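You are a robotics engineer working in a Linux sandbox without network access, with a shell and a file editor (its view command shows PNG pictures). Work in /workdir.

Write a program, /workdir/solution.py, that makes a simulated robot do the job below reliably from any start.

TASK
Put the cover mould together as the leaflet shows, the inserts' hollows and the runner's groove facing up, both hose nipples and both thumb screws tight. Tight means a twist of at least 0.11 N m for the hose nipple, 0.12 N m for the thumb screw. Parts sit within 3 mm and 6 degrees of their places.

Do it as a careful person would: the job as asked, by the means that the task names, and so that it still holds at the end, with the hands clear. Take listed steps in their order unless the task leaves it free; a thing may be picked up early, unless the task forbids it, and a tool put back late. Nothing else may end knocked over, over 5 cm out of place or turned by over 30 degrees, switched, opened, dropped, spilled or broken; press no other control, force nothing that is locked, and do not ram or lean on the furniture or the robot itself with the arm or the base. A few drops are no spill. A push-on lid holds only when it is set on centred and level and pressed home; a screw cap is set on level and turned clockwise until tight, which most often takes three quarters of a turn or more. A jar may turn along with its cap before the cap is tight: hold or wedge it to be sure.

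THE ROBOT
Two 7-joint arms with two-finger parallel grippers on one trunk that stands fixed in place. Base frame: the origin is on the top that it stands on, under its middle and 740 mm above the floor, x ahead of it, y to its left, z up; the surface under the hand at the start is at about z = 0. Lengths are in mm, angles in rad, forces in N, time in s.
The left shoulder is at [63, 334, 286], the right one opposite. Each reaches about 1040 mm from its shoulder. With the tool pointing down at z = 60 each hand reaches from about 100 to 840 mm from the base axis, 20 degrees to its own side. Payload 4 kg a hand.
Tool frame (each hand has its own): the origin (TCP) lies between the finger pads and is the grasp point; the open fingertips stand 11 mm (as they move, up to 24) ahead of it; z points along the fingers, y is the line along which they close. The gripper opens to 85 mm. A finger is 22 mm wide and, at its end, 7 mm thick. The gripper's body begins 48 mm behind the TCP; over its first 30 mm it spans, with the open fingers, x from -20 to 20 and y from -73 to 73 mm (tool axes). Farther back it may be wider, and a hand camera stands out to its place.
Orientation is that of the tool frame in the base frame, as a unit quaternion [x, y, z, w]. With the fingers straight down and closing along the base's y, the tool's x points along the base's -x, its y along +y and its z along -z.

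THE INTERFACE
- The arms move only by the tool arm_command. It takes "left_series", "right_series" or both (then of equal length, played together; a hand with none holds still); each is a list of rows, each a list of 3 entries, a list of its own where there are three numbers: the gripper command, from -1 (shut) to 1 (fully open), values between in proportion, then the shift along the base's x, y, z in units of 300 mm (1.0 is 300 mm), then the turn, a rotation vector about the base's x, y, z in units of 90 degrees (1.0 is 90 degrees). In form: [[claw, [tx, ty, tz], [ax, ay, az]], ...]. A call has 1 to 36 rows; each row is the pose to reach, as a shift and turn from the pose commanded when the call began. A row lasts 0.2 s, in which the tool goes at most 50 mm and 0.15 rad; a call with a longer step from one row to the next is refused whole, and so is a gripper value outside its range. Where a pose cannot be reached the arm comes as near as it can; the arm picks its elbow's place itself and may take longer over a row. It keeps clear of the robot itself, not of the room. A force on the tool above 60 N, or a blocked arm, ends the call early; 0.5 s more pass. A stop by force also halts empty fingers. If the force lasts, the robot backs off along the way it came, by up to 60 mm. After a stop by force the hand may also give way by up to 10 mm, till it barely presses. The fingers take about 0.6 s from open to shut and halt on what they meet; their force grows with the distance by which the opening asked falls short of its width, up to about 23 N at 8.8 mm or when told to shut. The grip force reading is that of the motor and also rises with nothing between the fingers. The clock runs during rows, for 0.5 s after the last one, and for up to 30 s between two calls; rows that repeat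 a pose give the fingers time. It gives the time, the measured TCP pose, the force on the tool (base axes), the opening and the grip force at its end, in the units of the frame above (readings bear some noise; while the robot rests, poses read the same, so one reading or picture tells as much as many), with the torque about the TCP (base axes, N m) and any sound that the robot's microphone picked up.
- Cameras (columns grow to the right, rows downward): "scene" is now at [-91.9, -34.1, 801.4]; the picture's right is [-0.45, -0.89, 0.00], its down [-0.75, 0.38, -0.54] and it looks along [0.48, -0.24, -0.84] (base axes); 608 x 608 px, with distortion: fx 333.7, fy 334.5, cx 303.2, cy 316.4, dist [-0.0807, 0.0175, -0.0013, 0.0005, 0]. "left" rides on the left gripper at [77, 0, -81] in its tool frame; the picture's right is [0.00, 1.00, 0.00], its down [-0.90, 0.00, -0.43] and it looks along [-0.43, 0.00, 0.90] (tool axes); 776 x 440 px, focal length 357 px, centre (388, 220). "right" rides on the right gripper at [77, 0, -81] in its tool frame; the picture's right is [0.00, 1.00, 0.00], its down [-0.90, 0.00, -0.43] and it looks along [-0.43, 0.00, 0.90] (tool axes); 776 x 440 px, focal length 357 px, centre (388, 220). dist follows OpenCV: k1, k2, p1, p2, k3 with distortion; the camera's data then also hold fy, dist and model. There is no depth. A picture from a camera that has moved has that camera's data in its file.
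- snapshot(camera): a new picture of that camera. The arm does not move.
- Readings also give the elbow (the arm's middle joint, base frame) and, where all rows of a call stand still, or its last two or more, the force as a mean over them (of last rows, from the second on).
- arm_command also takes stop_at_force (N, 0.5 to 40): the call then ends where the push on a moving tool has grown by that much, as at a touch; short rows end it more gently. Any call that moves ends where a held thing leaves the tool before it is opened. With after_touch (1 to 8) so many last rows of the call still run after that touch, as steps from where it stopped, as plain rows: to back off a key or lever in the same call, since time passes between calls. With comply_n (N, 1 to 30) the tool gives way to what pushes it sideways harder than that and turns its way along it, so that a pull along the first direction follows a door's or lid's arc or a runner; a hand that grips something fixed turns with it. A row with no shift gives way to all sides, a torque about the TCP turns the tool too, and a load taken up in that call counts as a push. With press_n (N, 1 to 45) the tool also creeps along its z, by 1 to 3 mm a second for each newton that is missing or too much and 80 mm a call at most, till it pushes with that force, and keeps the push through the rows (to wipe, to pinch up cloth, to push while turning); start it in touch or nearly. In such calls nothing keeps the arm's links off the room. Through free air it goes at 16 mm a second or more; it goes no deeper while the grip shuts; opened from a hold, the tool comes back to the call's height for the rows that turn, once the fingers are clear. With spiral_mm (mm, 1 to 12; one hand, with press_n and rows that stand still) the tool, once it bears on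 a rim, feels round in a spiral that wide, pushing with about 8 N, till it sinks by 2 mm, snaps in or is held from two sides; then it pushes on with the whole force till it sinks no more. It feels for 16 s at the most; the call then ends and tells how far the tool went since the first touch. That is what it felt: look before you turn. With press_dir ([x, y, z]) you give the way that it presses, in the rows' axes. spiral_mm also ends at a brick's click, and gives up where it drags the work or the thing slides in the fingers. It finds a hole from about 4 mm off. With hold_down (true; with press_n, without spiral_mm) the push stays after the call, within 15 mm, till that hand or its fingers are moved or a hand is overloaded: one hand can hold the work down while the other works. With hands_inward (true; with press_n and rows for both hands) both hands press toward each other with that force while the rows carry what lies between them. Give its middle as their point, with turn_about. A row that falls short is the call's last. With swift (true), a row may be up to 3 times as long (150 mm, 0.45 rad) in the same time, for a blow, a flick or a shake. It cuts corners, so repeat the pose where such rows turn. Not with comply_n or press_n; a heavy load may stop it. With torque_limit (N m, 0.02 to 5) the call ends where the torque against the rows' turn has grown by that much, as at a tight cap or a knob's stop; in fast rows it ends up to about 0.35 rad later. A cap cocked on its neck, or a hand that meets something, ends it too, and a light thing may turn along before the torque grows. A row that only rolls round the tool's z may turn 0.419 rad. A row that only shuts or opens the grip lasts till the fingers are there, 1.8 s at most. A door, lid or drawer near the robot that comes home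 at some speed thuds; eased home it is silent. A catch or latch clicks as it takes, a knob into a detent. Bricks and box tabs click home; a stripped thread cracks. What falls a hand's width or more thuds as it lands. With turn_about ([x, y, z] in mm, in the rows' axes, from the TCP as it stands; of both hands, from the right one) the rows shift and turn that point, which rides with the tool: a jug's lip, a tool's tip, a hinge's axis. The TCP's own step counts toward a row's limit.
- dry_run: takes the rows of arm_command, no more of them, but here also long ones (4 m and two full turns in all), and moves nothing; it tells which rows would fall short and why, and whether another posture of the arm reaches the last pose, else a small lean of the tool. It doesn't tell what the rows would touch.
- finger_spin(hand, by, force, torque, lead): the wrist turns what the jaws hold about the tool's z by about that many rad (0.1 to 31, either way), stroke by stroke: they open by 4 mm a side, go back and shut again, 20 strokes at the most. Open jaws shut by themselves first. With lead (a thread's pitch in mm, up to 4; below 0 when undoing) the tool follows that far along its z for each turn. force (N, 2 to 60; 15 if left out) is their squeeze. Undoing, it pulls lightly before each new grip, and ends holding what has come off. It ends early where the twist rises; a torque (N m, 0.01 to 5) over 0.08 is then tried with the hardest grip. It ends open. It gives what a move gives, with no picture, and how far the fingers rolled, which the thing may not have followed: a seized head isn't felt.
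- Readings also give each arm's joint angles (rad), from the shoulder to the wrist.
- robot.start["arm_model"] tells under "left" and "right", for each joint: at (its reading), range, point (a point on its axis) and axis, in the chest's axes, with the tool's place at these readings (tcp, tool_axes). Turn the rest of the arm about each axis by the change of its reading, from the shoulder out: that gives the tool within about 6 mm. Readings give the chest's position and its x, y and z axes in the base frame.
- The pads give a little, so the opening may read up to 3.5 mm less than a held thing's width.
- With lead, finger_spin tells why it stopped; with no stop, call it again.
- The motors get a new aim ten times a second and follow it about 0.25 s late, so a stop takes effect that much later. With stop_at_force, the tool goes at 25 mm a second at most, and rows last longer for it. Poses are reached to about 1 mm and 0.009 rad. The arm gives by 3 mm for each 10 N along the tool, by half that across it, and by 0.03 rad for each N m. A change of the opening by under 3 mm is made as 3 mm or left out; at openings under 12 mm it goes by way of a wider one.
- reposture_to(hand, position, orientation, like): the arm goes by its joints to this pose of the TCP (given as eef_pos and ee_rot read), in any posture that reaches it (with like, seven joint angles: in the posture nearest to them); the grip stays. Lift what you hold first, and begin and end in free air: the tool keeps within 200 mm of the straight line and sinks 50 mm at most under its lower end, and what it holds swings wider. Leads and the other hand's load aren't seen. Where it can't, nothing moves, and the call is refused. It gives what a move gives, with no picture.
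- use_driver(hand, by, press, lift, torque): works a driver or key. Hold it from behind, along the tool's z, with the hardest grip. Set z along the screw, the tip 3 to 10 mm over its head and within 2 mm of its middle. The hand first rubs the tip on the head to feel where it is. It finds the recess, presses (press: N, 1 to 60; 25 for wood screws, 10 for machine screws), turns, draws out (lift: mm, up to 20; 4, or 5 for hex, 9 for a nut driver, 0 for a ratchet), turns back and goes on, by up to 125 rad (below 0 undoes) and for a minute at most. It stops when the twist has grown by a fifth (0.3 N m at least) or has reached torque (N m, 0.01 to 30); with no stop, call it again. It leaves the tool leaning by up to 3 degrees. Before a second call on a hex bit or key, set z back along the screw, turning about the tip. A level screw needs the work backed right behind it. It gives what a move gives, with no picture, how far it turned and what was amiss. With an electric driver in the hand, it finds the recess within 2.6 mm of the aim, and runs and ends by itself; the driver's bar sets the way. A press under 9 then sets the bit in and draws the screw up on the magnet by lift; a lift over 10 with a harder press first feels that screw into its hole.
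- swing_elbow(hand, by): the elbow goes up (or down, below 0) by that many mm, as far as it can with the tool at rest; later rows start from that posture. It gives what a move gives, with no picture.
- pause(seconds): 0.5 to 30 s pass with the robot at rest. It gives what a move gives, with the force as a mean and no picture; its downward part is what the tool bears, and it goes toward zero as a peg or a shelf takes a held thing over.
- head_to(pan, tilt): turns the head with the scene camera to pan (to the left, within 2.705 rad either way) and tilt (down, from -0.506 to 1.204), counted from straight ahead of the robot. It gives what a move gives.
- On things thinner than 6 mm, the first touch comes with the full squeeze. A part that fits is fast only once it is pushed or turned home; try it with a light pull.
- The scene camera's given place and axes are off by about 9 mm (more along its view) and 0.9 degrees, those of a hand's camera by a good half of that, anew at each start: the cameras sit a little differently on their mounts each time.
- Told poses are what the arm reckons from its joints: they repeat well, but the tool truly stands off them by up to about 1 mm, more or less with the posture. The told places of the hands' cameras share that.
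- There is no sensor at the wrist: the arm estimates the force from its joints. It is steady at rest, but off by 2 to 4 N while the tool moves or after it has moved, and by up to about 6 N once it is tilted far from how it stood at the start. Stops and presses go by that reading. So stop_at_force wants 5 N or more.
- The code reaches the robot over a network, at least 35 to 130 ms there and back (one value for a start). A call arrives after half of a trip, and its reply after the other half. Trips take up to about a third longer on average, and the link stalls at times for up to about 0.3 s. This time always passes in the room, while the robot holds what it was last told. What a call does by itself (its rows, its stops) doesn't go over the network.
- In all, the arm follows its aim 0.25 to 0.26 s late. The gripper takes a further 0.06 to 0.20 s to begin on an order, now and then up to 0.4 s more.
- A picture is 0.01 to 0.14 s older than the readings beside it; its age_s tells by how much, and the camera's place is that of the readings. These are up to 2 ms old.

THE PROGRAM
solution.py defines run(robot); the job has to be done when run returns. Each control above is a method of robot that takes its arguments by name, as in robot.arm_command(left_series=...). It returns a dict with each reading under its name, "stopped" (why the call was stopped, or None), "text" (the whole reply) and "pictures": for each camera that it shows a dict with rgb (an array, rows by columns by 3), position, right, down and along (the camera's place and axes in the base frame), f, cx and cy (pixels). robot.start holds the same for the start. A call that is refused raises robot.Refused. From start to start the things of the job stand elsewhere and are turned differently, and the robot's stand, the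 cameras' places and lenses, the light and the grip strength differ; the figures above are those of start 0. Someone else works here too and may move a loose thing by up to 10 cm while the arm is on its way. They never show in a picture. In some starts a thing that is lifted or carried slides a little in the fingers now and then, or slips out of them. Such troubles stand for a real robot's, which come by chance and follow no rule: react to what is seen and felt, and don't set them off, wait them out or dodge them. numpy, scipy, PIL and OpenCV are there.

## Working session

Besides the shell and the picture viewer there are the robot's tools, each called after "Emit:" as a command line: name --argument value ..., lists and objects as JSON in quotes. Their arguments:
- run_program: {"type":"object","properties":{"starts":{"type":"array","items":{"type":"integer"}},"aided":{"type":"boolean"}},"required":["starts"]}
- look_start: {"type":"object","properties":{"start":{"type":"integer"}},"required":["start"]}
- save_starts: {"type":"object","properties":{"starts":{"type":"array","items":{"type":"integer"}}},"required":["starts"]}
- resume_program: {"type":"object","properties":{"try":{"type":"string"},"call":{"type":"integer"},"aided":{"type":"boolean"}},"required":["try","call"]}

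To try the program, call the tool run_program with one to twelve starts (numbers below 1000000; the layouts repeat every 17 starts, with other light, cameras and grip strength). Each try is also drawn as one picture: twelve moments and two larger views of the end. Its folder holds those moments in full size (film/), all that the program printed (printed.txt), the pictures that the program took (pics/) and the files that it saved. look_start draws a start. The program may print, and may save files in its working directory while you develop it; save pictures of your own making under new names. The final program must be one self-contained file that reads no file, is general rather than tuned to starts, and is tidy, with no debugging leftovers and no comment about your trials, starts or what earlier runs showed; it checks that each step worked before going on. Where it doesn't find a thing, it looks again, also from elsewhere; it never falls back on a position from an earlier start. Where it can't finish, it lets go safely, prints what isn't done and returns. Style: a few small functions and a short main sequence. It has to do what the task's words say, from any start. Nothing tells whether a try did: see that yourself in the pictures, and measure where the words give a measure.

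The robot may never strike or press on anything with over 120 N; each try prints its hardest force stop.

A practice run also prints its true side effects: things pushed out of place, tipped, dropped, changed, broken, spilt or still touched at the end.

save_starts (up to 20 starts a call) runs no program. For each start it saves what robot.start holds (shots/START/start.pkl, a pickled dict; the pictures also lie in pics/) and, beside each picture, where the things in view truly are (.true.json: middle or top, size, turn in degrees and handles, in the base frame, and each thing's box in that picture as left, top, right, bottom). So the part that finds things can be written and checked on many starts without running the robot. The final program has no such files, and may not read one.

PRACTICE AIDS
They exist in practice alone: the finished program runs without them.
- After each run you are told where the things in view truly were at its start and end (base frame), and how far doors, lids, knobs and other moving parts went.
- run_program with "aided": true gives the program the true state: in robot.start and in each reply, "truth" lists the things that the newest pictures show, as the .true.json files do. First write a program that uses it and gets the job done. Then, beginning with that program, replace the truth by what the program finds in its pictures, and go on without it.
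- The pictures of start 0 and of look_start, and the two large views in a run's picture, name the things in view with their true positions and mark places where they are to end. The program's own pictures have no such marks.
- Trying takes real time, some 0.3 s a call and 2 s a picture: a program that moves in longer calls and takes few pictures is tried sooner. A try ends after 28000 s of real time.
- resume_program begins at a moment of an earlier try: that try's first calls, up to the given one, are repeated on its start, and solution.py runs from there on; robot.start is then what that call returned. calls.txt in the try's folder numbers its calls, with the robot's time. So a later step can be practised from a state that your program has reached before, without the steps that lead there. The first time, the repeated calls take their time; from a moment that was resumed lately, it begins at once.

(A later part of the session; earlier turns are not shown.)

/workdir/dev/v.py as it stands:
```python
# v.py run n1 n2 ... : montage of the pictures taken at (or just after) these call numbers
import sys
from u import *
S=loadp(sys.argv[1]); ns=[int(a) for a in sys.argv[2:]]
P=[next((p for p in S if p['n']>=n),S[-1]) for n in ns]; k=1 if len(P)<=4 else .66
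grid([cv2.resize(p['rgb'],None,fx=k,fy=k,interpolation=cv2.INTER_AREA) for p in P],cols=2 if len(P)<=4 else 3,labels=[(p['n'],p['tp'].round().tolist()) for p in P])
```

Emit:
run_program --starts '[17,18,19,20,21,22,23,24,25,10]' --aided true

```text
start 17: the program ran to its end; ended at 48 s after 7 calls; force stops 0; side effects: none; picture: runs/009_start17/film.png
truly, at the start (base frame, mm): runner bar middle [456.0, 59.0, 15.0], turned 115.0 degrees; cavity insert middle [273.0, -21.0, 15.0], turned -56.0 degrees; cavity insert middle [461.0, -51.0, 15.0], turned -127.0 degrees; cavity insert middle [150.0, -250.0, 15.0], turned -144.0 degrees; cavity insert middle [311.0, 95.0, 15.0], turned 133.0 degrees; guide pillar middle [310.0, -413.0, 34.0], turned -90.0 degrees; guide pillar middle [310.0, -463.0, 34.0], turned -90.0 degrees; guide pillar middle [310.0, -513.0, 34.0], turned -90.0 degrees; guide pillar middle [310.0, -563.0, 34.0], turned -90.0 degrees; top plate middle [452.0, -202.0, 10.0], turned -87.0 degrees; guide bush middle [398.0, -454.0, 9.0], turned -79.0 degrees; guide bush middle [428.0, -544.0, 9.0], turned -168.0 degrees; guide bush middle [504.0, -449.0, 9.0], turned -71.0 degrees; locating ring middle [528.0, -567.0, 5.0], turned -10.0 degrees; hose nipple middle [193.0, -188.0, 20.0], turned -36.0 degrees; thumb screw middle [201.0, -345.0, 15.0], turned -78.0 degrees
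truly, at the end (base frame, mm): runner bar middle [456.0, 59.0, 15.0], turned 115.0 degrees; cavity insert middle [273.0, -21.0, 15.0], turned -56.0 degrees; cavity insert middle [461.0, -51.0, 15.0], turned -127.0 degrees; cavity insert middle [311.0, 95.0, 15.0], turned 133.0 degrees; guide pillar middle [310.0, -413.0, 34.0], turned -90.0 degrees; guide pillar middle [310.0, -463.0, 34.0], turned -90.0 degrees; guide pillar middle [310.0, -513.0, 34.0], turned -90.0 degrees; guide pillar middle [310.0, -563.0, 34.0], turned -90.0 degrees; top plate middle [452.0, -202.0, 10.0], turned -87.0 degrees; guide bush middle [398.0, -454.0, 9.0], turned -79.0 degrees; guide bush middle [428.0, -544.0, 9.0], turned -168.0 degrees; guide bush middle [504.0, -449.0, 9.0], turned -71.0 degrees; locating ring middle [528.0, -567.0, 5.0], turned -10.0 degrees; mould base middle [300.0, -220.0, 15.0], turned -90.0 degrees; leaflet middle [640.0, -211.0, 133.0], turned -90.0 degrees; yellow lead middle [383.0, 230.0, 3.0]
ep(bench, *arguments)
    ~~~~^^^^^^^^^^^^^^^^^^^
  File "solution.py", line 1297, in fill
    move = plan(bench, locate(bench, seat.shape), host_of(bench, seat).T @ seat.spot)
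                       ~~~~~~^^^^^^^^^^^^^^^^^^^
  File "solution.py", line 1288, in locate
    bench.survey(yaw)
    ~~~~~~~~~~~~^^^^^
  File "solution.py", line 945, in survey
    views += self.overview(placed(self.base.T, (*spot, 10)), 330, yaw=yaw)
                                  ^^^^^^^^^
  File "solution.py", line 842, in base
    return self.mould[0]
           ~~~~~~~~~~^^^
IndexError: list index out of range

robot time 48.3 calls 7 pictures 2 cpu 301

start 18: the program ran to its end; ended at 2171 s after 845 calls; force stops 0; side effects: none; picture: runs/009_start18/film.png
truly, at the start (base frame, mm): runner bar middle [125.0, -8.0, 15.0], turned 56.0 degrees; cavity insert middle [153.0, 91.0, 15.0], turned 22.0 degrees; cavity insert middle [443.0, 168.0, 15.0], turned 42.0 degrees; cavity insert middle [314.0, 325.0, 15.0], turned 175.0 degrees; cavity insert middle [133.0, 208.0, 15.0], turned -116.0 degrees; guide pillar middle [310.0, -213.0, 34.0], turned -90.0 degrees; guide pillar middle [310.0, -263.0, 34.0], turned -90.0 degrees; guide pillar middle [310.0, -313.0, 34.0], turned -90.0 degrees; guide pillar middle [310.0, -363.0, 34.0], turned -90.0 degrees; top plate middle [459.0, 3.0, 10.0], turned -91.0 degrees; guide bush middle [54.0, -100.0, 9.0], turned -119.0 degrees; guide bush middle [145.0, -309.0, 9.0], turned 134.0 degrees; guide bush middle [556.0, -326.0, 9.0], turned -76.0 degrees; guide bush middle [380.0, -311.0, 9.0], turned 144.0 degrees; sprue bush middle [126.0, -158.0, 15.0], turned -147.0 degrees; locating ring middle [483.0, -317.0, 5.0], turned -66.0 degrees
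truly, at the end (base frame, mm): cavity insert middle [112.0, 39.0, 10.0], turned 92.0 degrees; cavity insert middle [401.0, 201.0, 15.0], turned 94.0 degrees; cavity insert middle [314.0, 325.0, 15.0], turned 175.0 degrees; cavity insert middle [133.0, 208.0, 15.0], turned -116.0 degrees; guide pillar middle [347.0, -98.0, 42.0], turned 146.0 degrees; guide pillar middle [255.0, 58.0, 42.0], turned -101.0 degrees; guide pillar middle [255.0, -98.0, 42.0], turned -32.0 degrees; top plate middle [302.0, -20.0, 52.0], turned -90.0 degrees; guide bush middle [348.0, -98.0, 49.0], turned 22.0 degrees; guide bush middle [408.0, -141.0, 9.0], turned 21.0 degrees; guide bush middle [256.0, 58.0, 54.0], turned -79.0 degrees; guide bush middle [256.0, -98.0, 49.0], turned -170.0 degrees; sprue bush middle [302.0, -20.0, 57.0], turned -165.0 degrees; locating ring middle [302.0, -20.0, 67.0], turned -89.0 degrees; hose nipple middle [300.0, -141.0, 43.0], turned -72.0 degrees; thumb screw middle [302.0, -42.0, 76.0], turned -131.0 degrees
NOT DONE cavity insert; NOT DONE cavity insert; NOT DONE cavity insert; NOT DONE cavity insert; NOT DONE hose nipple; NOT DONE guide bush; NOT DONE guide bush; NOT DONE thumb screw; NOT DONE thumb screw; robot time 2170.6 calls 845 pictures 260 cpu 231

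start 19: the program ran to its end; ended at 1495 s after 524 calls; force stops 0; side effects: none; picture: runs/009_start19/film.png
truly, at the start (base frame, mm): runner bar middle [409.0, 328.0, 15.0], turned 117.0 degrees; cavity insert middle [351.0, 211.0, 15.0], turned -170.0 degrees; cavity insert middle [162.0, 161.0, 15.0], turned 133.0 degrees; cavity insert middle [559.0, 279.0, 15.0], turned 113.0 degrees; cavity insert middle [249.0, 324.0, 15.0], turned 19.0 degrees; guide pillar middle [310.0, -213.0, 34.0], turned -90.0 degrees; guide pillar middle [310.0, -263.0, 34.0], turned -90.0 degrees; guide pillar middle [310.0, -313.0, 34.0], turned -90.0 degrees; guide pillar middle [310.0, -363.0, 34.0], turned -90.0 degrees; top plate middle [464.0, -2.0, 10.0], turned -90.0 degrees; guide bush middle [430.0, -257.0, 9.0], turned 6.0 degrees; guide bush middle [141.0, -65.0, 9.0], turned 39.0 degrees; guide bush middle [64.0, -256.0, 9.0], turned -98.0 degrees; guide bush middle [396.0, -154.0, 9.0], turned 143.0 degrees; sprue bush middle [377.0, -395.0, 15.0], turned -51.0 degrees; locating ring middle [462.0, -345.0, 5.0], turned 146.0 degrees
truly, at the end (base frame, mm): runner bar middle [300.0, -20.0, 27.0], turned 90.0 degrees; cavity insert middle [167.0, -4.0, 10.0], turned -129.0 degrees; cavity insert middle [115.0, 40.0, 10.0], turned 90.0 degrees; cavity insert middle [559.0, 279.0, 15.0], turned 113.0 degrees; cavity insert middle [141.0, 40.0, 15.0], turned 90.0 degrees; guide pillar middle [310.0, -213.0, 34.0], turned -90.0 degrees; top plate middle [464.0, -2.0, 10.0], turned -90.0 degrees; guide bush middle [430.0, -257.0, 9.0], turned 6.0 degrees; guide bush middle [141.0, -65.0, 9.0], turned 39.0 degrees; guide bush middle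 [396.0, -154.0, 9.0], turned 143.0 degrees; locating ring middle [462.0, -345.0, 5.0], turned 146.0 degrees; hose nipple middle [300.0, 101.0, 44.0], turned -129.0 degrees; hose nipple middle [300.0, -141.0, 43.0], turned 162.0 degrees; thumb screw middle [402.0, -206.0, 15.0], turned -6.0 degrees; mould base middle [300.0, -20.0, 15.0], turned -90.0 degrees; yellow plug middle [269.0, 414.0, 6.0], turned -90.0 degrees
py", line 1393, in run
    _run(SPY)
    ~~~~^^^^^
  File "solution.py", line 1349, in run
    if not persist(bench, fill, seat):
           ~~~~~~~^^^^^^^^^^^^^^^^^^^
  File "solution.py", line 1329, in persist
    step(bench, *arguments)
    ~~~~^^^^^^^^^^^^^^^^^^^
  File "solution.py", line 1297, in fill
    move = plan(bench, locate(bench, seat.shape), host_of(bench, seat).T @ seat.spot)
                                                  ~~~~~~~^^^^^^^^^^^^^
  File "solution.py", line 1104, in host_of
    return next(thing for thing in bench.mould if thing.shape is seat.host)
StopIteration

NOT DONE cavity insert; NOT DONE cavity insert; NOT DONE cavity insert; NOT DONE cavity insert; NOT DONE hose nipple; NOT DONE guide pillar; NOT DONE guide pillar; NOT DONE guide pillar; NOT DONE guide pillar; NOT DONE top plate; robot time 1495.0 calls 524 pictures 159 cpu 423

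start 20: the program ran to its end; ended at 49 s after 7 calls; force stops 0; side effects: none; picture: runs/009_start20/film.png
truly, at the start (base frame, mm): runner bar middle [262.0, -162.0, 15.0], turned 1.0 degrees; cavity insert middle [68.0, -465.0, 15.0], turned -65.0 degrees; cavity insert middle [341.0, -144.0, 15.0], turned -113.0 degrees; cavity insert middle [313.0, -256.0, 15.0], turned -15.0 degrees; cavity insert middle [119.0, -235.0, 15.0], turned -175.0 degrees; guide pillar middle [210.0, -663.0, 34.0], turned -90.0 degrees; guide pillar middle [210.0, -713.0, 34.0], turned -90.0 degrees; guide pillar middle [210.0, -763.0, 34.0], turned -90.0 degrees; guide pillar middle [210.0, -813.0, 34.0], turned -90.0 degrees; top plate middle [360.0, -440.0, 10.0], turned -90.0 degrees; guide bush middle [389.0, -694.0, 9.0], turned 60.0 degrees; guide bush middle [407.0, -573.0, 9.0], turned 47.0 degrees; guide bush middle [2.0, -635.0, 9.0], turned 18.0 degrees; guide bush middle [265.0, -826.0, 9.0], turned -26.0 degrees; sprue bush middle [173.0, -851.0, 15.0], turned -13.0 degrees; locating ring middle [350.0, -792.0, 5.0], turned 142.0 degrees
truly, at the end (base frame, mm): runner bar middle [262.0, -162.0, 15.0], turned 1.0 degrees; cavity insert middle [68.0, -465.0, 15.0], turned -65.0 degrees; cavity insert middle [341.0, -144.0, 15.0], turned -113.0 degrees; cavity insert middle [313.0, -256.0, 15.0], turned -15.0 degrees; cavity insert middle [119.0, -235.0, 15.0], turned -175.0 degrees; guide pillar middle [210.0, -663.0, 34.0], turned -90.0 degrees; guide pillar middle [210.0, -713.0, 34.0], turned -90.0 degrees; guide pillar middle [210.0, -763.0, 34.0], turned -90.0 degrees; guide pillar middle [210.0, -813.0, 34.0], turned -90.0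 degrees; top plate middle [360.0, -440.0, 10.0], turned -90.0 degrees; guide bush middle [389.0, -694.0, 9.0], turned 60.0 degrees; guide bush middle [407.0, -573.0, 9.0], turned 47.0 degrees; guide bush middle [2.0, -635.0, 9.0], turned 18.0 degrees; guide bush middle [265.0, -826.0, 9.0], turned -26.0 degrees; sprue bush middle [173.0, -851.0, 15.0], turned -13.0 degrees; locating ring middle [350.0, -792.0, 5.0], turned 142.0 degrees
ep(bench, *arguments)
    ~~~~^^^^^^^^^^^^^^^^^^^
  File "solution.py", line 1297, in fill
    move = plan(bench, locate(bench, seat.shape), host_of(bench, seat).T @ seat.spot)
                       ~~~~~~^^^^^^^^^^^^^^^^^^^
  File "solution.py", line 1288, in locate
    bench.survey(yaw)
    ~~~~~~~~~~~~^^^^^
  File "solution.py", line 945, in survey
    views += self.overview(placed(self.base.T, (*spot, 10)), 330, yaw=yaw)
                                  ^^^^^^^^^
  File "solution.py", line 842, in base
    return self.mould[0]
           ~~~~~~~~~~^^^
IndexError: list index out of range

robot time 49.2 calls 7 pictures 2 cpu 223

start 21: the program ran to its end; ended at 49 s after 7 calls; force stops 0; side effects: none; picture: runs/009_start21/film.png
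truly, at the start (base frame, mm): runner bar middle [310.0, -310.0, 15.0], turned -55.0 degrees; cavity insert middle [59.0, -229.0, 15.0], turned -81.0 degrees; cavity insert middle [487.0, -237.0, 15.0], turned -57.0 degrees; cavity insert middle [223.0, -319.0, 15.0], turned -5.0 degrees; cavity insert middle [268.0, -158.0, 15.0], turned 164.0 degrees; guide pillar middle [260.0, -713.0, 34.0], turned -90.0 degrees; guide pillar middle [260.0, -763.0, 34.0], turned -90.0 degrees; guide pillar middle [260.0, -813.0, 34.0], turned -90.0 degrees; guide pillar middle [260.0, -863.0, 34.0], turned -90.0 degrees; top plate middle [400.0, -517.0, 10.0], turned -88.0 degrees; guide bush middle [35.0, -842.0, 9.0], turned -33.0 degrees; guide bush middle [449.0, -819.0, 9.0], turned -171.0 degrees; guide bush middle [143.0, -750.0, 9.0], turned -118.0 degrees; guide bush middle [527.0, -902.0, 9.0], turned 89.0 degrees; sprue bush middle [441.0, -374.0, 15.0], turned 90.0 degrees; locating ring middle [419.0, -743.0, 5.0], turned -85.0 degrees
truly, at the end (base frame, mm): runner bar middle [310.0, -310.0, 15.0], turned -55.0 degrees; cavity insert middle [487.0, -237.0, 15.0], turned -57.0 degrees; cavity insert middle [223.0, -319.0, 15.0], turned -5.0 degrees; cavity insert middle [268.0, -158.0, 15.0], turned 164.0 degrees; guide pillar middle [260.0, -713.0, 34.0], turned -90.0 degrees; guide pillar middle [260.0, -763.0, 34.0], turned -90.0 degrees; guide pillar middle [260.0, -813.0, 34.0], turned -90.0 degrees; guide pillar middle [260.0, -863.0, 34.0], turned -90.0 degrees; top plate middle [400.0, -517.0, 10.0], turned -88.0 degrees; guide bush middle [35.0, -842.0, 9.0], turned -33.0 degrees; guide bush middle [449.0, -819.0, 9.0], turned -171.0 degrees;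 guide bush middle [143.0, -750.0, 9.0], turned -118.0 degrees; guide bush middle [527.0, -902.0, 9.0], turned 89.0 degrees; locating ring middle [419.0, -743.0, 5.0], turned -85.0 degrees; hose nipple middle [125.0, -625.0, 20.0], turned 30.0 degrees; hose nipple middle [361.0, -649.0, 20.0], turned 14.0 degrees
ep(bench, *arguments)
    ~~~~^^^^^^^^^^^^^^^^^^^
  File "solution.py", line 1297, in fill
    move = plan(bench, locate(bench, seat.shape), host_of(bench, seat).T @ seat.spot)
                       ~~~~~~^^^^^^^^^^^^^^^^^^^
  File "solution.py", line 1288, in locate
    bench.survey(yaw)
    ~~~~~~~~~~~~^^^^^
  File "solution.py", line 945, in survey
    views += self.overview(placed(self.base.T, (*spot, 10)), 330, yaw=yaw)
                                  ^^^^^^^^^
  File "solution.py", line 842, in base
    return self.mould[0]
           ~~~~~~~~~~^^^
IndexError: list index out of range

robot time 48.5 calls 7 pictures 2 cpu 259

start 22: the program ran to its end; ended at 49 s after 7 calls; force stops 0; side effects: none; picture: runs/009_start22/film.png
truly, at the start (base frame, mm): runner bar middle [307.0, 194.0, 15.0], turned -93.0 degrees; cavity insert middle [317.0, 103.0, 15.0], turned -86.0 degrees; cavity insert middle [382.0, 148.0, 15.0], turned 98.0 degrees; cavity insert middle [211.0, 261.0, 15.0], turned -7.0 degrees; cavity insert middle [488.0, 52.0, 15.0], turned -147.0 degrees; guide pillar middle [310.0, -313.0, 34.0], turned -90.0 degrees; guide pillar middle [310.0, -363.0, 34.0], turned -90.0 degrees; guide pillar middle [310.0, -413.0, 34.0], turned -90.0 degrees; guide pillar middle [310.0, -463.0, 34.0], turned -90.0 degrees; top plate middle [460.0, -90.0, 10.0], turned -90.0 degrees; guide bush middle [371.0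, -488.0, 9.0], turned -87.0 degrees; guide bush middle [143.0, -110.0, 9.0], turned -9.0 degrees; guide bush middle [406.0, -292.0, 9.0], turned 139.0 degrees; sprue bush middle [111.0, -216.0, 15.0], turned 174.0 degrees; locating ring middle [409.0, -391.0, 5.0], turned -136.0 degrees; hose nipple middle [522.0, -425.0, 20.0], turned -113.0 degrees
truly, at the end (base frame, mm): runner bar middle [307.0, 194.0, 15.0], turned -93.0 degrees; cavity insert middle [317.0, 103.0, 15.0], turned -86.0 degrees; cavity insert middle [382.0, 148.0, 15.0], turned 98.0 degrees; cavity insert middle [211.0, 261.0, 15.0], turned -7.0 degrees; cavity insert middle [488.0, 52.0, 15.0], turned -147.0 degrees; guide pillar middle [310.0, -313.0, 34.0], turned -90.0 degrees; guide pillar middle [310.0, -363.0, 34.0], turned -90.0 degrees; guide pillar middle [310.0, -413.0, 34.0], turned -90.0 degrees; guide pillar middle [310.0, -463.0, 34.0], turned -90.0 degrees; top plate middle [460.0, -90.0, 10.0], turned -90.0 degrees; guide bush middle [371.0, -488.0, 9.0], turned -87.0 degrees; guide bush middle [143.0, -110.0, 9.0], turned -9.0 degrees; guide bush middle [406.0, -292.0, 9.0], turned 139.0 degrees; locating ring middle [409.0, -391.0, 5.0], turned -136.0 degrees; hose nipple middle [522.0, -425.0, 20.0], turned -113.0 degrees; hose nipple middle [508.0, -273.0, 20.0], turned -110.0 degrees
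ep(bench, *arguments)
    ~~~~^^^^^^^^^^^^^^^^^^^
  File "solution.py", line 1297, in fill
    move = plan(bench, locate(bench, seat.shape), host_of(bench, seat).T @ seat.spot)
                       ~~~~~~^^^^^^^^^^^^^^^^^^^
  File "solution.py", line 1288, in locate
    bench.survey(yaw)
    ~~~~~~~~~~~~^^^^^
  File "solution.py", line 945, in survey
    views += self.overview(placed(self.base.T, (*spot, 10)), 330, yaw=yaw)
                                  ^^^^^^^^^
  File "solution.py", line 842, in base
    return self.mould[0]
           ~~~~~~~~~~^^^
IndexError: list index out of range

robot time 48.4 calls 7 pictures 2 cpu 325

start 23: the program ran to its end; ended at 49 s after 7 calls; force stops 0; side effects: none; picture: runs/009_start23/film.png
truly, at the start (base frame, mm): runner bar middle [218.0, -206.0, 15.0], turned 129.0 degrees; cavity insert middle [331.0, -236.0, 15.0], turned -123.0 degrees; cavity insert middle [191.0, -327.0, 15.0], turned -79.0 degrees; cavity insert middle [121.0, -165.0, 15.0], turned -66.0 degrees; cavity insert middle [408.0, -213.0, 15.0], turned -100.0 degrees; guide pillar middle [310.0, -663.0, 34.0], turned -90.0 degrees; guide pillar middle [310.0, -713.0, 34.0], turned -90.0 degrees; guide pillar middle [310.0, -763.0, 34.0], turned -90.0 degrees; guide pillar middle [310.0, -813.0, 34.0], turned -90.0 degrees; top plate middle [460.0, -440.0, 10.0], turned -90.0 degrees; guide bush middle [91.0, -739.0, 9.0], turned 21.0 degrees; guide bush middle [406.0, -632.0, 9.0], turned 8.0 degrees; guide bush middle [196.0, -749.0, 9.0], turned 151.0 degrees; guide bush middle [412.0, -792.0, 9.0], turned 22.0 degrees; sprue bush middle [136.0, -579.0, 15.0], turned 26.0 degrees; locating ring middle [480.0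, -705.0, 5.0], turned -93.0 degrees
truly, at the end (base frame, mm): cavity insert middle [408.0, -213.0, 15.0], turned -100.0 degrees; guide pillar middle [310.0, -663.0, 34.0], turned -90.0 degrees; guide pillar middle [310.0, -713.0, 34.0], turned -90.0 degrees; guide pillar middle [310.0, -763.0, 34.0], turned -90.0 degrees; guide pillar middle [310.0, -813.0, 34.0], turned -90.0 degrees; top plate middle [460.0, -440.0, 10.0], turned -90.0 degrees; guide bush middle [91.0, -739.0, 9.0], turned 21.0 degrees; guide bush middle [406.0, -632.0, 9.0], turned 8.0 degrees; guide bush middle [196.0, -749.0, 9.0], turned 151.0 degrees; guide bush middle [412.0, -792.0, 9.0], turned 22.0 degrees; sprue bush middle [136.0, -579.0, 15.0], turned 26.0 degrees; locating ring middle [480.0, -705.0, 5.0], turned -93.0 degrees; thumb screw middle [348.0, -855.0, 15.0], turned 110.0 degrees; thumb screw middle [143.0, -725.0, 15.0], turned 91.0 degrees; white lead middle [382.0, 45.0, 3.0]; orange lead middle [383.0, 110.0, 3.0]
ep(bench, *arguments)
    ~~~~^^^^^^^^^^^^^^^^^^^
  File "solution.py", line 1297, in fill
    move = plan(bench, locate(bench, seat.shape), host_of(bench, seat).T @ seat.spot)
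                       ~~~~~~^^^^^^^^^^^^^^^^^^^
  File "solution.py", line 1288, in locate
    bench.survey(yaw)
    ~~~~~~~~~~~~^^^^^
  File "solution.py", line 945, in survey
    views += self.overview(placed(self.base.T, (*spot, 10)), 330, yaw=yaw)
                                  ^^^^^^^^^
  File "solution.py", line 842, in base
    return self.mould[0]
           ~~~~~~~~~~^^^
IndexError: list index out of range

robot time 48.9 calls 7 pictures 2 cpu 70

start 24: the program ran to its end; ended at 1009 s after 395 calls; force stops 0; side effects: none; picture: runs/009_start24/film.png
truly, at the start (base frame, mm): runner bar middle [256.0, 289.0, 15.0], turned 76.0 degrees; cavity insert middle [484.0, 261.0, 15.0], turned -140.0 degrees; cavity insert middle [362.0, 361.0, 15.0], turned -165.0 degrees; cavity insert middle [343.0, 196.0, 15.0], turned -179.0 degrees; cavity insert middle [189.0, 373.0, 15.0], turned 142.0 degrees; guide pillar middle [310.0, -213.0, 34.0], turned -90.0 degrees; guide pillar middle [310.0, -263.0, 34.0], turned -90.0 degrees; guide pillar middle [310.0, -313.0, 34.0], turned -90.0 degrees; guide pillar middle [310.0, -363.0, 34.0], turned -90.0 degrees; top plate middle [448.0, -10.0, 10.0], turned -90.0 degrees; guide bush middle [379.0, -253.0, 9.0], turned 60.0 degrees; guide bush middle [335.0, -415.0, 9.0], turned -91.0 degrees; guide bush middle [100.0, -71.0, 9.0], turned -119.0 degrees; guide bush middle [448.0, -202.0, 9.0], turned -18.0 degrees; sprue bush middle [475.0, -328.0, 15.0], turned 107.0 degrees; locating ring middle [546.0, -290.0, 5.0], turned 21.0 degrees
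truly, at the end (base frame, mm): runner bar middle [256.0, 289.0, 15.0], turned 76.0 degrees; cavity insert middle [362.0, 361.0, 15.0], turned -165.0 degrees; cavity insert middle [343.0, 196.0, 15.0], turned -179.0 degrees; cavity insert middle [189.0, 373.0, 15.0], turned 142.0 degrees; guide pillar middle [310.0, -213.0, 34.0], turned -90.0 degrees; top plate middle [448.0, -10.0, 10.0], turned -90.0 degrees; guide bush middle [379.0, -253.0, 9.0], turned 60.0 degrees; guide bush middle [100.0, -71.0, 9.0], turned -119.0 degrees; guide bush middle [448.0, -202.0, 9.0], turned -18.0 degrees; locating ring middle [546.0, -290.0, 5.0], turned 21.0 degrees; hose nipple middle [300.0, -141.0, 46.0], turned -107.0 degrees; hose nipple middle [300.0, 101.0, 44.0], turned 133.0 degrees; thumb screw middle [493.0, -206.0, 15.0], turned 134.0 degrees; mould base middle [300.0, -20.0, 15.0], turned -90.0 degrees; yellow plug middle [269.0, 414.0, 6.0], turned -90.0 degrees; yellow lead middle [382.0, 430.0, 3.0]
py", line 1393, in run
    _run(SPY)
    ~~~~^^^^^
  File "solution.py", line 1349, in run
    if not persist(bench, fill, seat):
           ~~~~~~~^^^^^^^^^^^^^^^^^^^
  File "solution.py", line 1329, in persist
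    step(bench, *arguments)
    ~~~~^^^^^^^^^^^^^^^^^^^
  File "solution.py", line 1297, in fill
    move = plan(bench, locate(bench, seat.shape), host_of(bench, seat).T @ seat.spot)
                                                  ~~~~~~~^^^^^^^^^^^^^
  File "solution.py", line 1104, in host_of
    return next(thing for thing in bench.mould if thing.shape is seat.host)
StopIteration

NOT DONE runner bar; NOT DONE cavity insert; NOT DONE cavity insert; NOT DONE cavity insert; NOT DONE cavity insert; NOT DONE hose nipple; NOT DONE hose nipple; NOT DONE guide pillar; NOT DONE guide pillar; NOT DONE guide pillar; NOT DONE guide pillar; NOT DONE top plate; robot time 1008.9 calls 395 pictures 119 cpu 245

start 25: the program ran to its end; ended at 49 s after 7 calls; force stops 0; side effects: none; picture: runs/009_start25/film.png
truly, at the start (base frame, mm): runner bar middle [502.0, -152.0, 15.0], turned -178.0 degrees; cavity insert middle [260.0, -126.0, 15.0], turned 95.0 degrees; cavity insert middle [37.0, -216.0, 15.0], turned 3.0 degrees; cavity insert middle [381.0, -94.0, 15.0], turned 154.0 degrees; cavity insert middle [484.0, 23.0, 15.0], turned 154.0 degrees; guide pillar middle [310.0, -513.0, 34.0], turned -90.0 degrees; guide pillar middle [310.0, -563.0, 34.0], turned -90.0 degrees; guide pillar middle [310.0, -613.0, 34.0], turned -90.0 degrees; guide pillar middle [310.0, -663.0, 34.0], turned -90.0 degrees; top plate middle [460.0, -295.0, 10.0], turned -92.0 degrees; guide bush middle [135.0, -646.0, 9.0], turned -14.0 degrees; guide bush middle [368.0, -508.0, 9.0], turned 168.0 degrees; sprue bush middle [457.0, -156.0, 15.0], turned -101.0 degrees; locating ring middle [448.0, -523.0, 5.0], turned 12.0 degrees; hose nipple middle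 [440.0, -633.0, 20.0], turned 88.0 degrees; hose nipple middle [497.0, -534.0, 20.0], turned -5.0 degrees
truly, at the end (base frame, mm): runner bar middle [502.0, -152.0, 15.0], turned -178.0 degrees; cavity insert middle [260.0, -126.0, 15.0], turned 95.0 degrees; cavity insert middle [381.0, -94.0, 15.0], turned 154.0 degrees; cavity insert middle [484.0, 23.0, 15.0], turned 154.0 degrees; guide pillar middle [310.0, -513.0, 34.0], turned -90.0 degrees; guide pillar middle [310.0, -563.0, 34.0], turned -90.0 degrees; guide pillar middle [310.0, -613.0, 34.0], turned -90.0 degrees; guide pillar middle [310.0, -663.0, 34.0], turned -90.0 degrees; top plate middle [460.0, -295.0, 10.0], turned -92.0 degrees; guide bush middle [368.0, -508.0, 9.0], turned 168.0 degrees; sprue bush middle [457.0, -156.0, 15.0], turned -101.0 degrees; locating ring middle [448.0, -523.0, 5.0], turned 12.0 degrees; hose nipple middle [440.0, -633.0, 20.0], turned 88.0 degrees; hose nipple middle [497.0, -534.0, 20.0], turned -5.0 degrees; yellow lead middle [383.0, 130.0, 3.0]; white lead middle [382.0, 195.0, 3.0]
ep(bench, *arguments)
    ~~~~^^^^^^^^^^^^^^^^^^^
  File "solution.py", line 1297, in fill
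    move = plan(bench, locate(bench, seat.shape), host_of(bench, seat).T @ seat.spot)
                       ~~~~~~^^^^^^^^^^^^^^^^^^^
  File "solution.py", line 1288, in locate
    bench.survey(yaw)
    ~~~~~~~~~~~~^^^^^
  File "solution.py", line 945, in survey
    views += self.overview(placed(self.base.T, (*spot, 10)), 330, yaw=yaw)
                                  ^^^^^^^^^
  File "solution.py", line 842, in base
    return self.mould[0]
           ~~~~~~~~~~^^^
IndexError: list index out of range

robot time 48.5 calls 7 pictures 2 cpu 270

start 10: the program ran to its end; ended at 1894 s after 622 calls; force stops 0; side effects: none; picture: runs/009_start10/film.png
truly, at the start (base frame, mm): runner bar middle [541.0, 254.0, 15.0], turned 51.0 degrees; cavity insert middle [319.0, 264.0, 15.0], turned -137.0 degrees; cavity insert middle [475.0, 149.0, 15.0], turned 19.0 degrees; cavity insert middle [414.0, 356.0, 15.0], turned -123.0 degrees; cavity insert middle [66.0, 147.0, 15.0], turned 86.0 degrees; guide pillar middle [310.0, -213.0, 34.0], turned -90.0 degrees; guide pillar middle [310.0, -263.0, 34.0], turned -90.0 degrees; guide pillar middle [310.0, -313.0, 34.0], turned -90.0 degrees; guide pillar middle [310.0, -363.0, 34.0], turned -90.0 degrees; top plate middle [453.0, 17.0, 10.0], turned -91.0 degrees; guide bush middle [510.0, -117.0, 9.0], turned 99.0 degrees; guide bush middle [379.0, -226.0, 9.0], turned 163.0 degrees; guide bush middle [431.0, -384.0, 9.0], turned -155.0 degrees; guide bush middle [492.0, -176.0, 9.0], turned -85.0 degrees; sprue bush middle [126.0, 11.0, 15.0], turned 136.0 degrees; locating ring middle [545.0, -282.0, 5.0], turned -175.0 degrees
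truly, at the end (base frame, mm): runner bar middle [300.0, -20.0, 27.0], turned 90.0 degrees; cavity insert middle [319.0, 264.0, 15.0], turned -137.0 degrees; cavity insert middle [425.0, 220.0, 15.0], turned 89.0 degrees; cavity insert middle [66.0, 147.0, 15.0], turned 86.0 degrees; guide pillar middle [310.0, -213.0, 34.0], turned -90.0 degrees; top plate middle [453.0, 17.0, 10.0], turned -91.0 degrees; guide bush middle [510.0, -117.0, 9.0], turned 99.0 degrees; guide bush middle [379.0, -226.0, 9.0], turned 163.0 degrees; guide bush middle [492.0, -176.0, 9.0], turned -85.0 degrees; sprue bush middle [126.0, 11.0, 15.0], turned 136.0 degrees; locating ring middle [545.0, -282.0, 5.0], turned -175.0 degrees; hose nipple middle [300.0, 101.0, 44.0], turned -81.0 degrees; hose nipple middle [300.0, -141.0, 43.0], turned 120.0 degrees; mould base middle [300.0, -20.0, 15.0], turned -90.0 degrees; yellow plug middle [269.0, 414.0, 6.0], turned -90.0 degrees; yellow lead middle [382.0, 430.0, 3.0]
py", line 1393, in run
    _run(SPY)
    ~~~~^^^^^
  File "solution.py", line 1349, in run
    if not persist(bench, fill, seat):
           ~~~~~~~^^^^^^^^^^^^^^^^^^^
  File "solution.py", line 1329, in persist
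    step(bench, *arguments)
    ~~~~^^^^^^^^^^^^^^^^^^^
  File "solution.py", line 1297, in fill
    move = plan(bench, locate(bench, seat.shape), host_of(bench, seat).T @ seat.spot)
                                                  ~~~~~~~^^^^^^^^^^^^^
  File "solution.py", line 1104, in host_of
    return next(thing for thing in bench.mould if thing.shape is seat.host)
StopIteration

NOT DONE cavity insert; NOT DONE cavity insert; NOT DONE cavity insert; NOT DONE cavity insert; NOT DONE hose nipple; NOT DONE guide pillar; NOT DONE guide pillar; NOT DONE guide pillar; NOT DONE guide pillar; NOT DONE top plate; robot time 1893.8 calls 622 pictures 187 cpu 501
```

```bash
cd /workdir/runs; head -5 009_start17/log.txt | cut -c1-200; head -32 009_start24/log.txt | cut -c1-210; grep -A22 "== hose nipple" 009_start19/log.txt | head -50 | cut -c1-200; cd ../dev; python3 v.py 009_start17 1 7
```

```text
TROUBLE the mould base is nowhere to be seen [417.9 72.8 413.9] 85.1 # 7
  survey for runner bar [([456.0, 59.0, 15.0], 0)]
Traceback (most recent call last):
  File "solution.py", line 1393, in run
    _run(SPY)
calib right 5 [299.96 -19.18 0 ] 0.002 0.92 [-3.09 -1.76 -1.76 0.3 -0.69 0.34]
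   ? [ 455. -150.] 1297 [('stand', 0.44), ('runner bar', 0.13), ('hose nipple', 0.09)]
   ? [ 455. -150.] 1297 [('stand', 0.44), ('runner bar', 0.13), ('hose nipple', 0.09)]
   ? [ 455. -145.] 1360 [('stand', 0.43), ('runner bar', 0.13), ('hose nipple', 0.1)]
   ? [264. 408.] 476 [('guide bush', 0.3), ('stand', 0.19), ('runner bar', 0.17)]
   ? [263. 438.] 506 [('guide bush', 0.28), ('stand', 0.21), ('runner bar', 0.2)]
   ? [264. 470.] 490 [('sprue bush', 0.27), ('stand', 0.26), ('runner bar', 0.23)]
   ? [264. 501.] 515 [('stand', 0.35), ('guide bush', 0.33), ('sprue bush', 0.28)]
   ? [264. 533.] 592 [('guide bush', 0.36), ('stand', 0.27), ('runner bar', 0.24)]
   ? [275. 405.] 229 [('guide bush', 0.28), ('hose nipple', 0.27), ('stand', 0.24)]
   ? [433. 466.] 311 [('cavity insert', 0.3), ('sprue bush', 0.2), ('thumb screw', 0.13)]
   ? [275. 407.] 472 [('guide bush', 0.29), ('hose nipple', 0.29), ('runner bar', 0.24)]
   ? [264. 563.] 665 [('guide bush', 0.44), ('stand', 0.33), ('runner bar', 0.29)]
   ? [264. 563.] 629 [('stand', 0.34), ('guide bush', 0.32), ('runner bar', 0.29)]
   ? [251. 589.] 180 [('sprue bush', 0.3), ('thumb screw', 0.19)]
   ? [251. 589.] 173 [('sprue bush', 0.28), ('thumb screw', 0.25)]
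   ? [254. 290.] 1305 [('runner bar*', 0.64), ('runner bar', 0.56), ('runner bar*', 0.33)]
   ? [ 455. -150.] 1297 [('stand', 0.44), ('runner bar*', 0.25), ('runner bar*', 0.24)]
   ? [264. 408.] 476 [('hose nipple*', 0.33), ('runner bar*', 0.27), ('runner bar*', 0.27)]
   ? [263. 438.] 506 [('runner bar*', 0.32), ('hose nipple*', 0.31), ('runner bar*', 0.28)]
   ? [264. 470.] 490 [('hose nipple*', 0.37), ('runner bar*', 0.33), ('runner bar*', 0.31)]
   ? [264. 501.] 515 [('stand', 0.35), ('runner bar*', 0.34), ('hose nipple*', 0.33)]
   ? [264. 533.] 592 [('hose nipple*', 0.36), ('runner bar*', 0.33), ('runner bar*', 0.3)]
   ? [275. 405.] 229 [('runner bar*', 0.31), ('hose nipple*', 0.29), ('hose nipple', 0.27)]
   ? [275. 407.] 472 [('runner bar*', 0.32), ('hose nipple*', 0.29), ('hose nipple', 0.29)]
   ? [274. 532.] 879 [('runner bar*', 0.32), ('runner bar*', 0.26), ('hose nipple*', 0.23)]
   ? [264. 563.] 665 [('hose nipple*', 0.37), ('hose nipple*', 0.34), ('runner bar*', 0.33)]
   ? [264. 563.] 629 [('hose nipple*', 0.4), ('hose nipple*', 0.37), ('runner bar*', 0.36)]
missing [] [('stand', ([ 455., -148., 12.]), 0.44)] # 42
== runner bar right [254.8 289.7 15. ] lean 0.30 w 56 # 42
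TROUBLE the right arm has no clear way [489.4 174.7 234.2] 85.1 # 42
== runner bar right [254.8 289.7 15. ] lean 0.30 w 56 # 50
== hose nipple right [ 491.61 -233.59 20. ] lean 0.00 w 21.2 # 331
  pre [ 0.33 -0.02 0 0 0 0 ] 0.48
  hand (([ 0.29, 0.08, 0 , 0 , 0 , 0.01]), 0.57) (([ 1.59, 0.15, -1.77, 0 , -1.82, 0 ]), 0.6) 22.0 []
  host [-0.26 0.07 -0.03] 0.93 204
  pressed {} [-0.16 0.59 0.3 0.16 0 -0.12] [-1.7 -1.5 6.3] 22.0
  turning right lean 0.00
  host [ 0.08 0.15 -0.11] 0.88 279
  height 4.0 0.40 []
  host [ 0.08 0.15 -0.11] 0.88 279
  seat [0.08 0.03 0 ] 0.45 []
   #346 finger_spin {'hand': 'right', 'by': 16, 'force': 15, 'torque': 0.2, 'lead': 1.25} 61.7s ['fingers rolled: 16.005', 'strokes: 6']
  spun [ 0.29 -0.4 -2.92] [ 1.28 0.6 0.86 2.33 -0.91 0.57 -2.48]
  host [-0.01 -0.08 -0.1 ] 0.88 281
  height 1.6 0.44 []
  host [-0.01 -0.08 -0.1 ] 0.88 281
  seat [ 0.23 -0.26 0 ] 0.42 []
   #352 finger_spin {'hand': 'right', 'by': 16, 'force': 15, 'torque': 0.2, 'lead': 1.25} 16.5s ['fingers rolled: 2.531', 'strokes: 3', 'stopped: the twist at the wrist rose to the torque asked for']
  spun [-0.24 0.63 -0.84] [ 1.04 0.51 0.5 2.32 -0.61 0.43 -1.18]
  host [-0.03 0.22 -0.12] 0.9 285
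  height 1.1 0.43 []
  host [-0.03 0.22 -0.12] 0.9 285
  seat [ 0.1 -0.75 0 ] 0.5 []
== hose nipple right [ 197.99 -264.17 20. ] lean 0.45 w 21.2 # 356
  pre [-0.56 -0.31 0 0 0 0 ] 0.54
  hand (([-0.69, -0.08, 0 , 0 , 0 , -1.17]), 0.61) (([ 0.01, -0.15, -0.76, 0 , 0.35, 0 ]), 0.62) 22.0 []
  host [ 0.33 -0.5 0.04] 0.97 225
  pressed {} [ 0.28 1.04 -0.3 0.12 -0.37 -0.02] [-1.2 0.1 5.8] 22.0
  turning right lean 0.00
  host [ 0.21 -0.24 0.06] 0.7 134
  height 3.8 0.48 []
  host [ 0.21 -0.24 0.06] 0.7 134
  seat [0.18 0.04 0 ] 0.5 []
   #371 finger_spin {'hand': 'right', 'by': 16, 'force': 15, 'torque': 0.2, 'lead': 1.25} 61.6s ['fingers rolled: 16.005', 'strokes: 6']
  spun [ 0.33 0.29 -1.57] [ 1.49 0.82 0.71 1.7 -0.68 0.87 -2.85]
TROUBLE the right arm has no clear way [300.7 100.9 104.1] 32.5 # 373
  survey for hose nipple []
calib left 2 [299.46 -19.48 0 ] 0.0003 0.87 [ 0.06 3.76 0.34 -0.01 0.06 0.2 ]
   ? [268. 407.] 470 [('hose nipple*', 0.37), ('hose nipple*', 0.06), ('hose nipple', 0.01)]
  found hose nipple [269.72 412.26 10.6 ] [-1. 0 0] 0.37 []
   ? [265. 437.] 415 [('hose nipple*', 0.47), ('hose nipple*', 0.35), ('hose nipple', 0.12)]
  found hose nipple [269.63 447.07 10.6 ] [-1. -0.02 0 ] 0.47 []
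   ? [284. 405.] 151 [('hose nipple*', 0.4), ('hose nipple*', 0.27), ('hose nipple', 0.03)]
  found hose nipple [269.96 416.82 10.6 ] [-1. 0.04 0 ] 0.4 []
TROUBLE the hose nipple can't be taken to its place as it lies [464.9 301.4 234. ] 85.2 # 402
TROUBLE the hose nipple can't be taken to its place as it lies [463.2 296.9 155.9] 85.2 # 410
```

View /workdir/view/m.png

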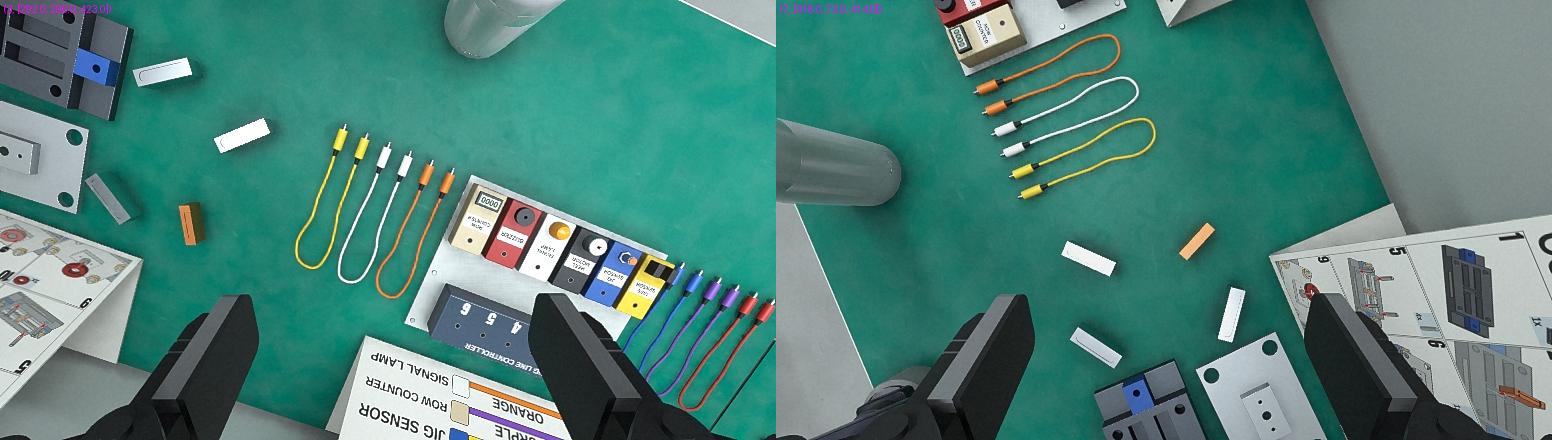

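```bash
cd /workdir/runs; grep -v '^   ?' 009_start19/log.txt | head -40 | cut -c1-200; cat 009_start{18,19,24,10}/log.txt | grep TROUBLE | sed 's/\[.*//' | sort | uniq -c
```

```text
calib right 5 [300.33 -20.05 0 ] 0.0011 0.9 [ 2.74 -8.06 -3.5 -0.07 0.39 -0.15]
missing [] [] # 40
== runner bar right [410.07 327.24 15. ] lean 0.20 w 56 # 40
  pre [-0.32 -0.17 0 0 0 -0.01] 0.53
  hand (([ 0.14, -0.21, 0 , 0 , 0 , -0.63]), 0.71) (([ 0.87, 0.09, -1.22, 0 , -1.44, 0 ]), 0.77) 56.0 [(([ 0.27, -0.11, 0.34]), 0)]
  host [ 0.19 -0.32 0 ] 0.91 322
  pressed {} [-0.25 0.02 0.33 -0.01 -0.02 0.32] [-1.1 -2.5 7.2] 56.0
  host [-0.05 -0.24 0 ] 0.78 364
  seat [ 0.5 -0.06 -0.48] 0.66 [([300.0, -20.0, 27.0], 90.0, 0)]
== cavity insert right [162.32 160.33 15. ] lean 0.00 w 20 # 52
  pre [-0.58 -1.07 0 0 0 -0.23] 0.59
TROUBLE the right arm has no clear way [162.5 161.2 91.2] 20.0 # 57
   #59 arm_command {'stop_at_force': 5} 2.1s ["the force on the tool changed by as much as was asked; the commanded pose now lies on the row's line, as far along as the tool got"]
  found cavity insert [140.99 39.61 15. ] [0 0 1.] 0.58 [([140.0, 40.0, 15.0], 90.0, 0)]
== cavity insert right [140.99 39.61 15. ] lean 0.00 w 20 # 73
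  pre [ 0.23 -0.61 0 0 0 -0.04] 0.61
TROUBLE the right arm has no clear way [140.6 40.7 91.6] 20.0 # 78
   #80 arm_command {'stop_at_force': 5} 2.3s ["the force on the tool changed by as much as was asked; the commanded pose now lies on the row's line, as far along as the tool got"]
  found cavity insert [140.6 40.16 15. ] [0 0 1.] 0.5 [([140.0, 40.0, 15.0], 90.0, 0)]
== cavity insert right [140.6 40.16 15. ] lean 0.00 w 20 # 94
  pre [ 0.18 -0.17 0 0 0 -0.05] 0.6
TROUBLE the right arm has no clear way [140.1 40.4 91.4] 20.0 # 99
   #101 arm_command {'stop_at_force': 5} 2.2s ["the force on the tool changed by as much as was asked; the commanded pose now lies on the row's line, as far along as the tool got"]
  found cavity insert [140.62 39.44 15. ] [0 0 1.] 0.6 [([140.0, 40.0, 15.0], 90.0, 0)]
== cavity insert right [140.62 39.44 15. ] lean 0.00 w 20 # 115
  pre [-0.01 -0.02 0 0 0 0.34] 0.58
TROUBLE the right arm has no clear way [140.7 39.5 91.3] 20.0 # 120
   #122 arm_command {'stop_at_force': 5} 2.3s ["the force on the tool changed by as much as was asked; the commanded pose now lies on the row's line, as far along as the tool got"]
  found cavity insert [140.54 39.61 15. ] [0 0 1.] 0.54 [([140.0, 40.0, 15.0], 90.0, 0)]
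== cavity insert right [140.54 39.61 15. ] lean 0.00 w 20 # 136
  pre [-0.02 -0.09 0 0 0 -0.33] 0.62
TROUBLE the right arm has no clear way [140.8 39.3 91. ] 20.0 # 141
NOT DONE cavity insert
== cavity insert right [351.4 209.99 15. ] lean 0.20 w 20 # 141
  pre [-0.28 -0.63 0 0 0 -0.36] 0.49
TROUBLE something is in the way at the cavity insert [355.2 210.8 93. ] 34.5 # 143
  found cavity insert [285.01 454.64 10. ] [ 0.06 -1. 0 ] 0.44 []
  found cavity insert [139.84 38.22 15. ] [0 0 1.] 0.5 [([141.0, 40.0, 15.0], 89.0, 0)]
== cavity insert right [139.84 38.22 15. ] lean 0.00 w 20 # 161
  pre [-1.09 -1.49 0 0 0 0.06] 0.65
      3 TROUBLE something is in the way at the cavity insert 
      2 TROUBLE something is in the way at the hose nipple 
      4 TROUBLE the arm was blocked (upper arm on something outside) 
      4 TROUBLE the guide bush can't be taken to its place as it lies 
      1 TROUBLE the guide bush doesn't sit in its place 
      1 TROUBLE the guide bush is no longer where it was 
     17 TROUBLE the hose nipple can't be taken to its place as it lies 
      3 TROUBLE the left arm has no clear way 
    119 TROUBLE the right arm has no clear way 
     43 TROUBLE the right hand fell short 
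      9 TROUBLE the thumb screw can't be taken to its place as it lies 
      1 TROUBLE the thumb screw doesn't sit in its place 
```

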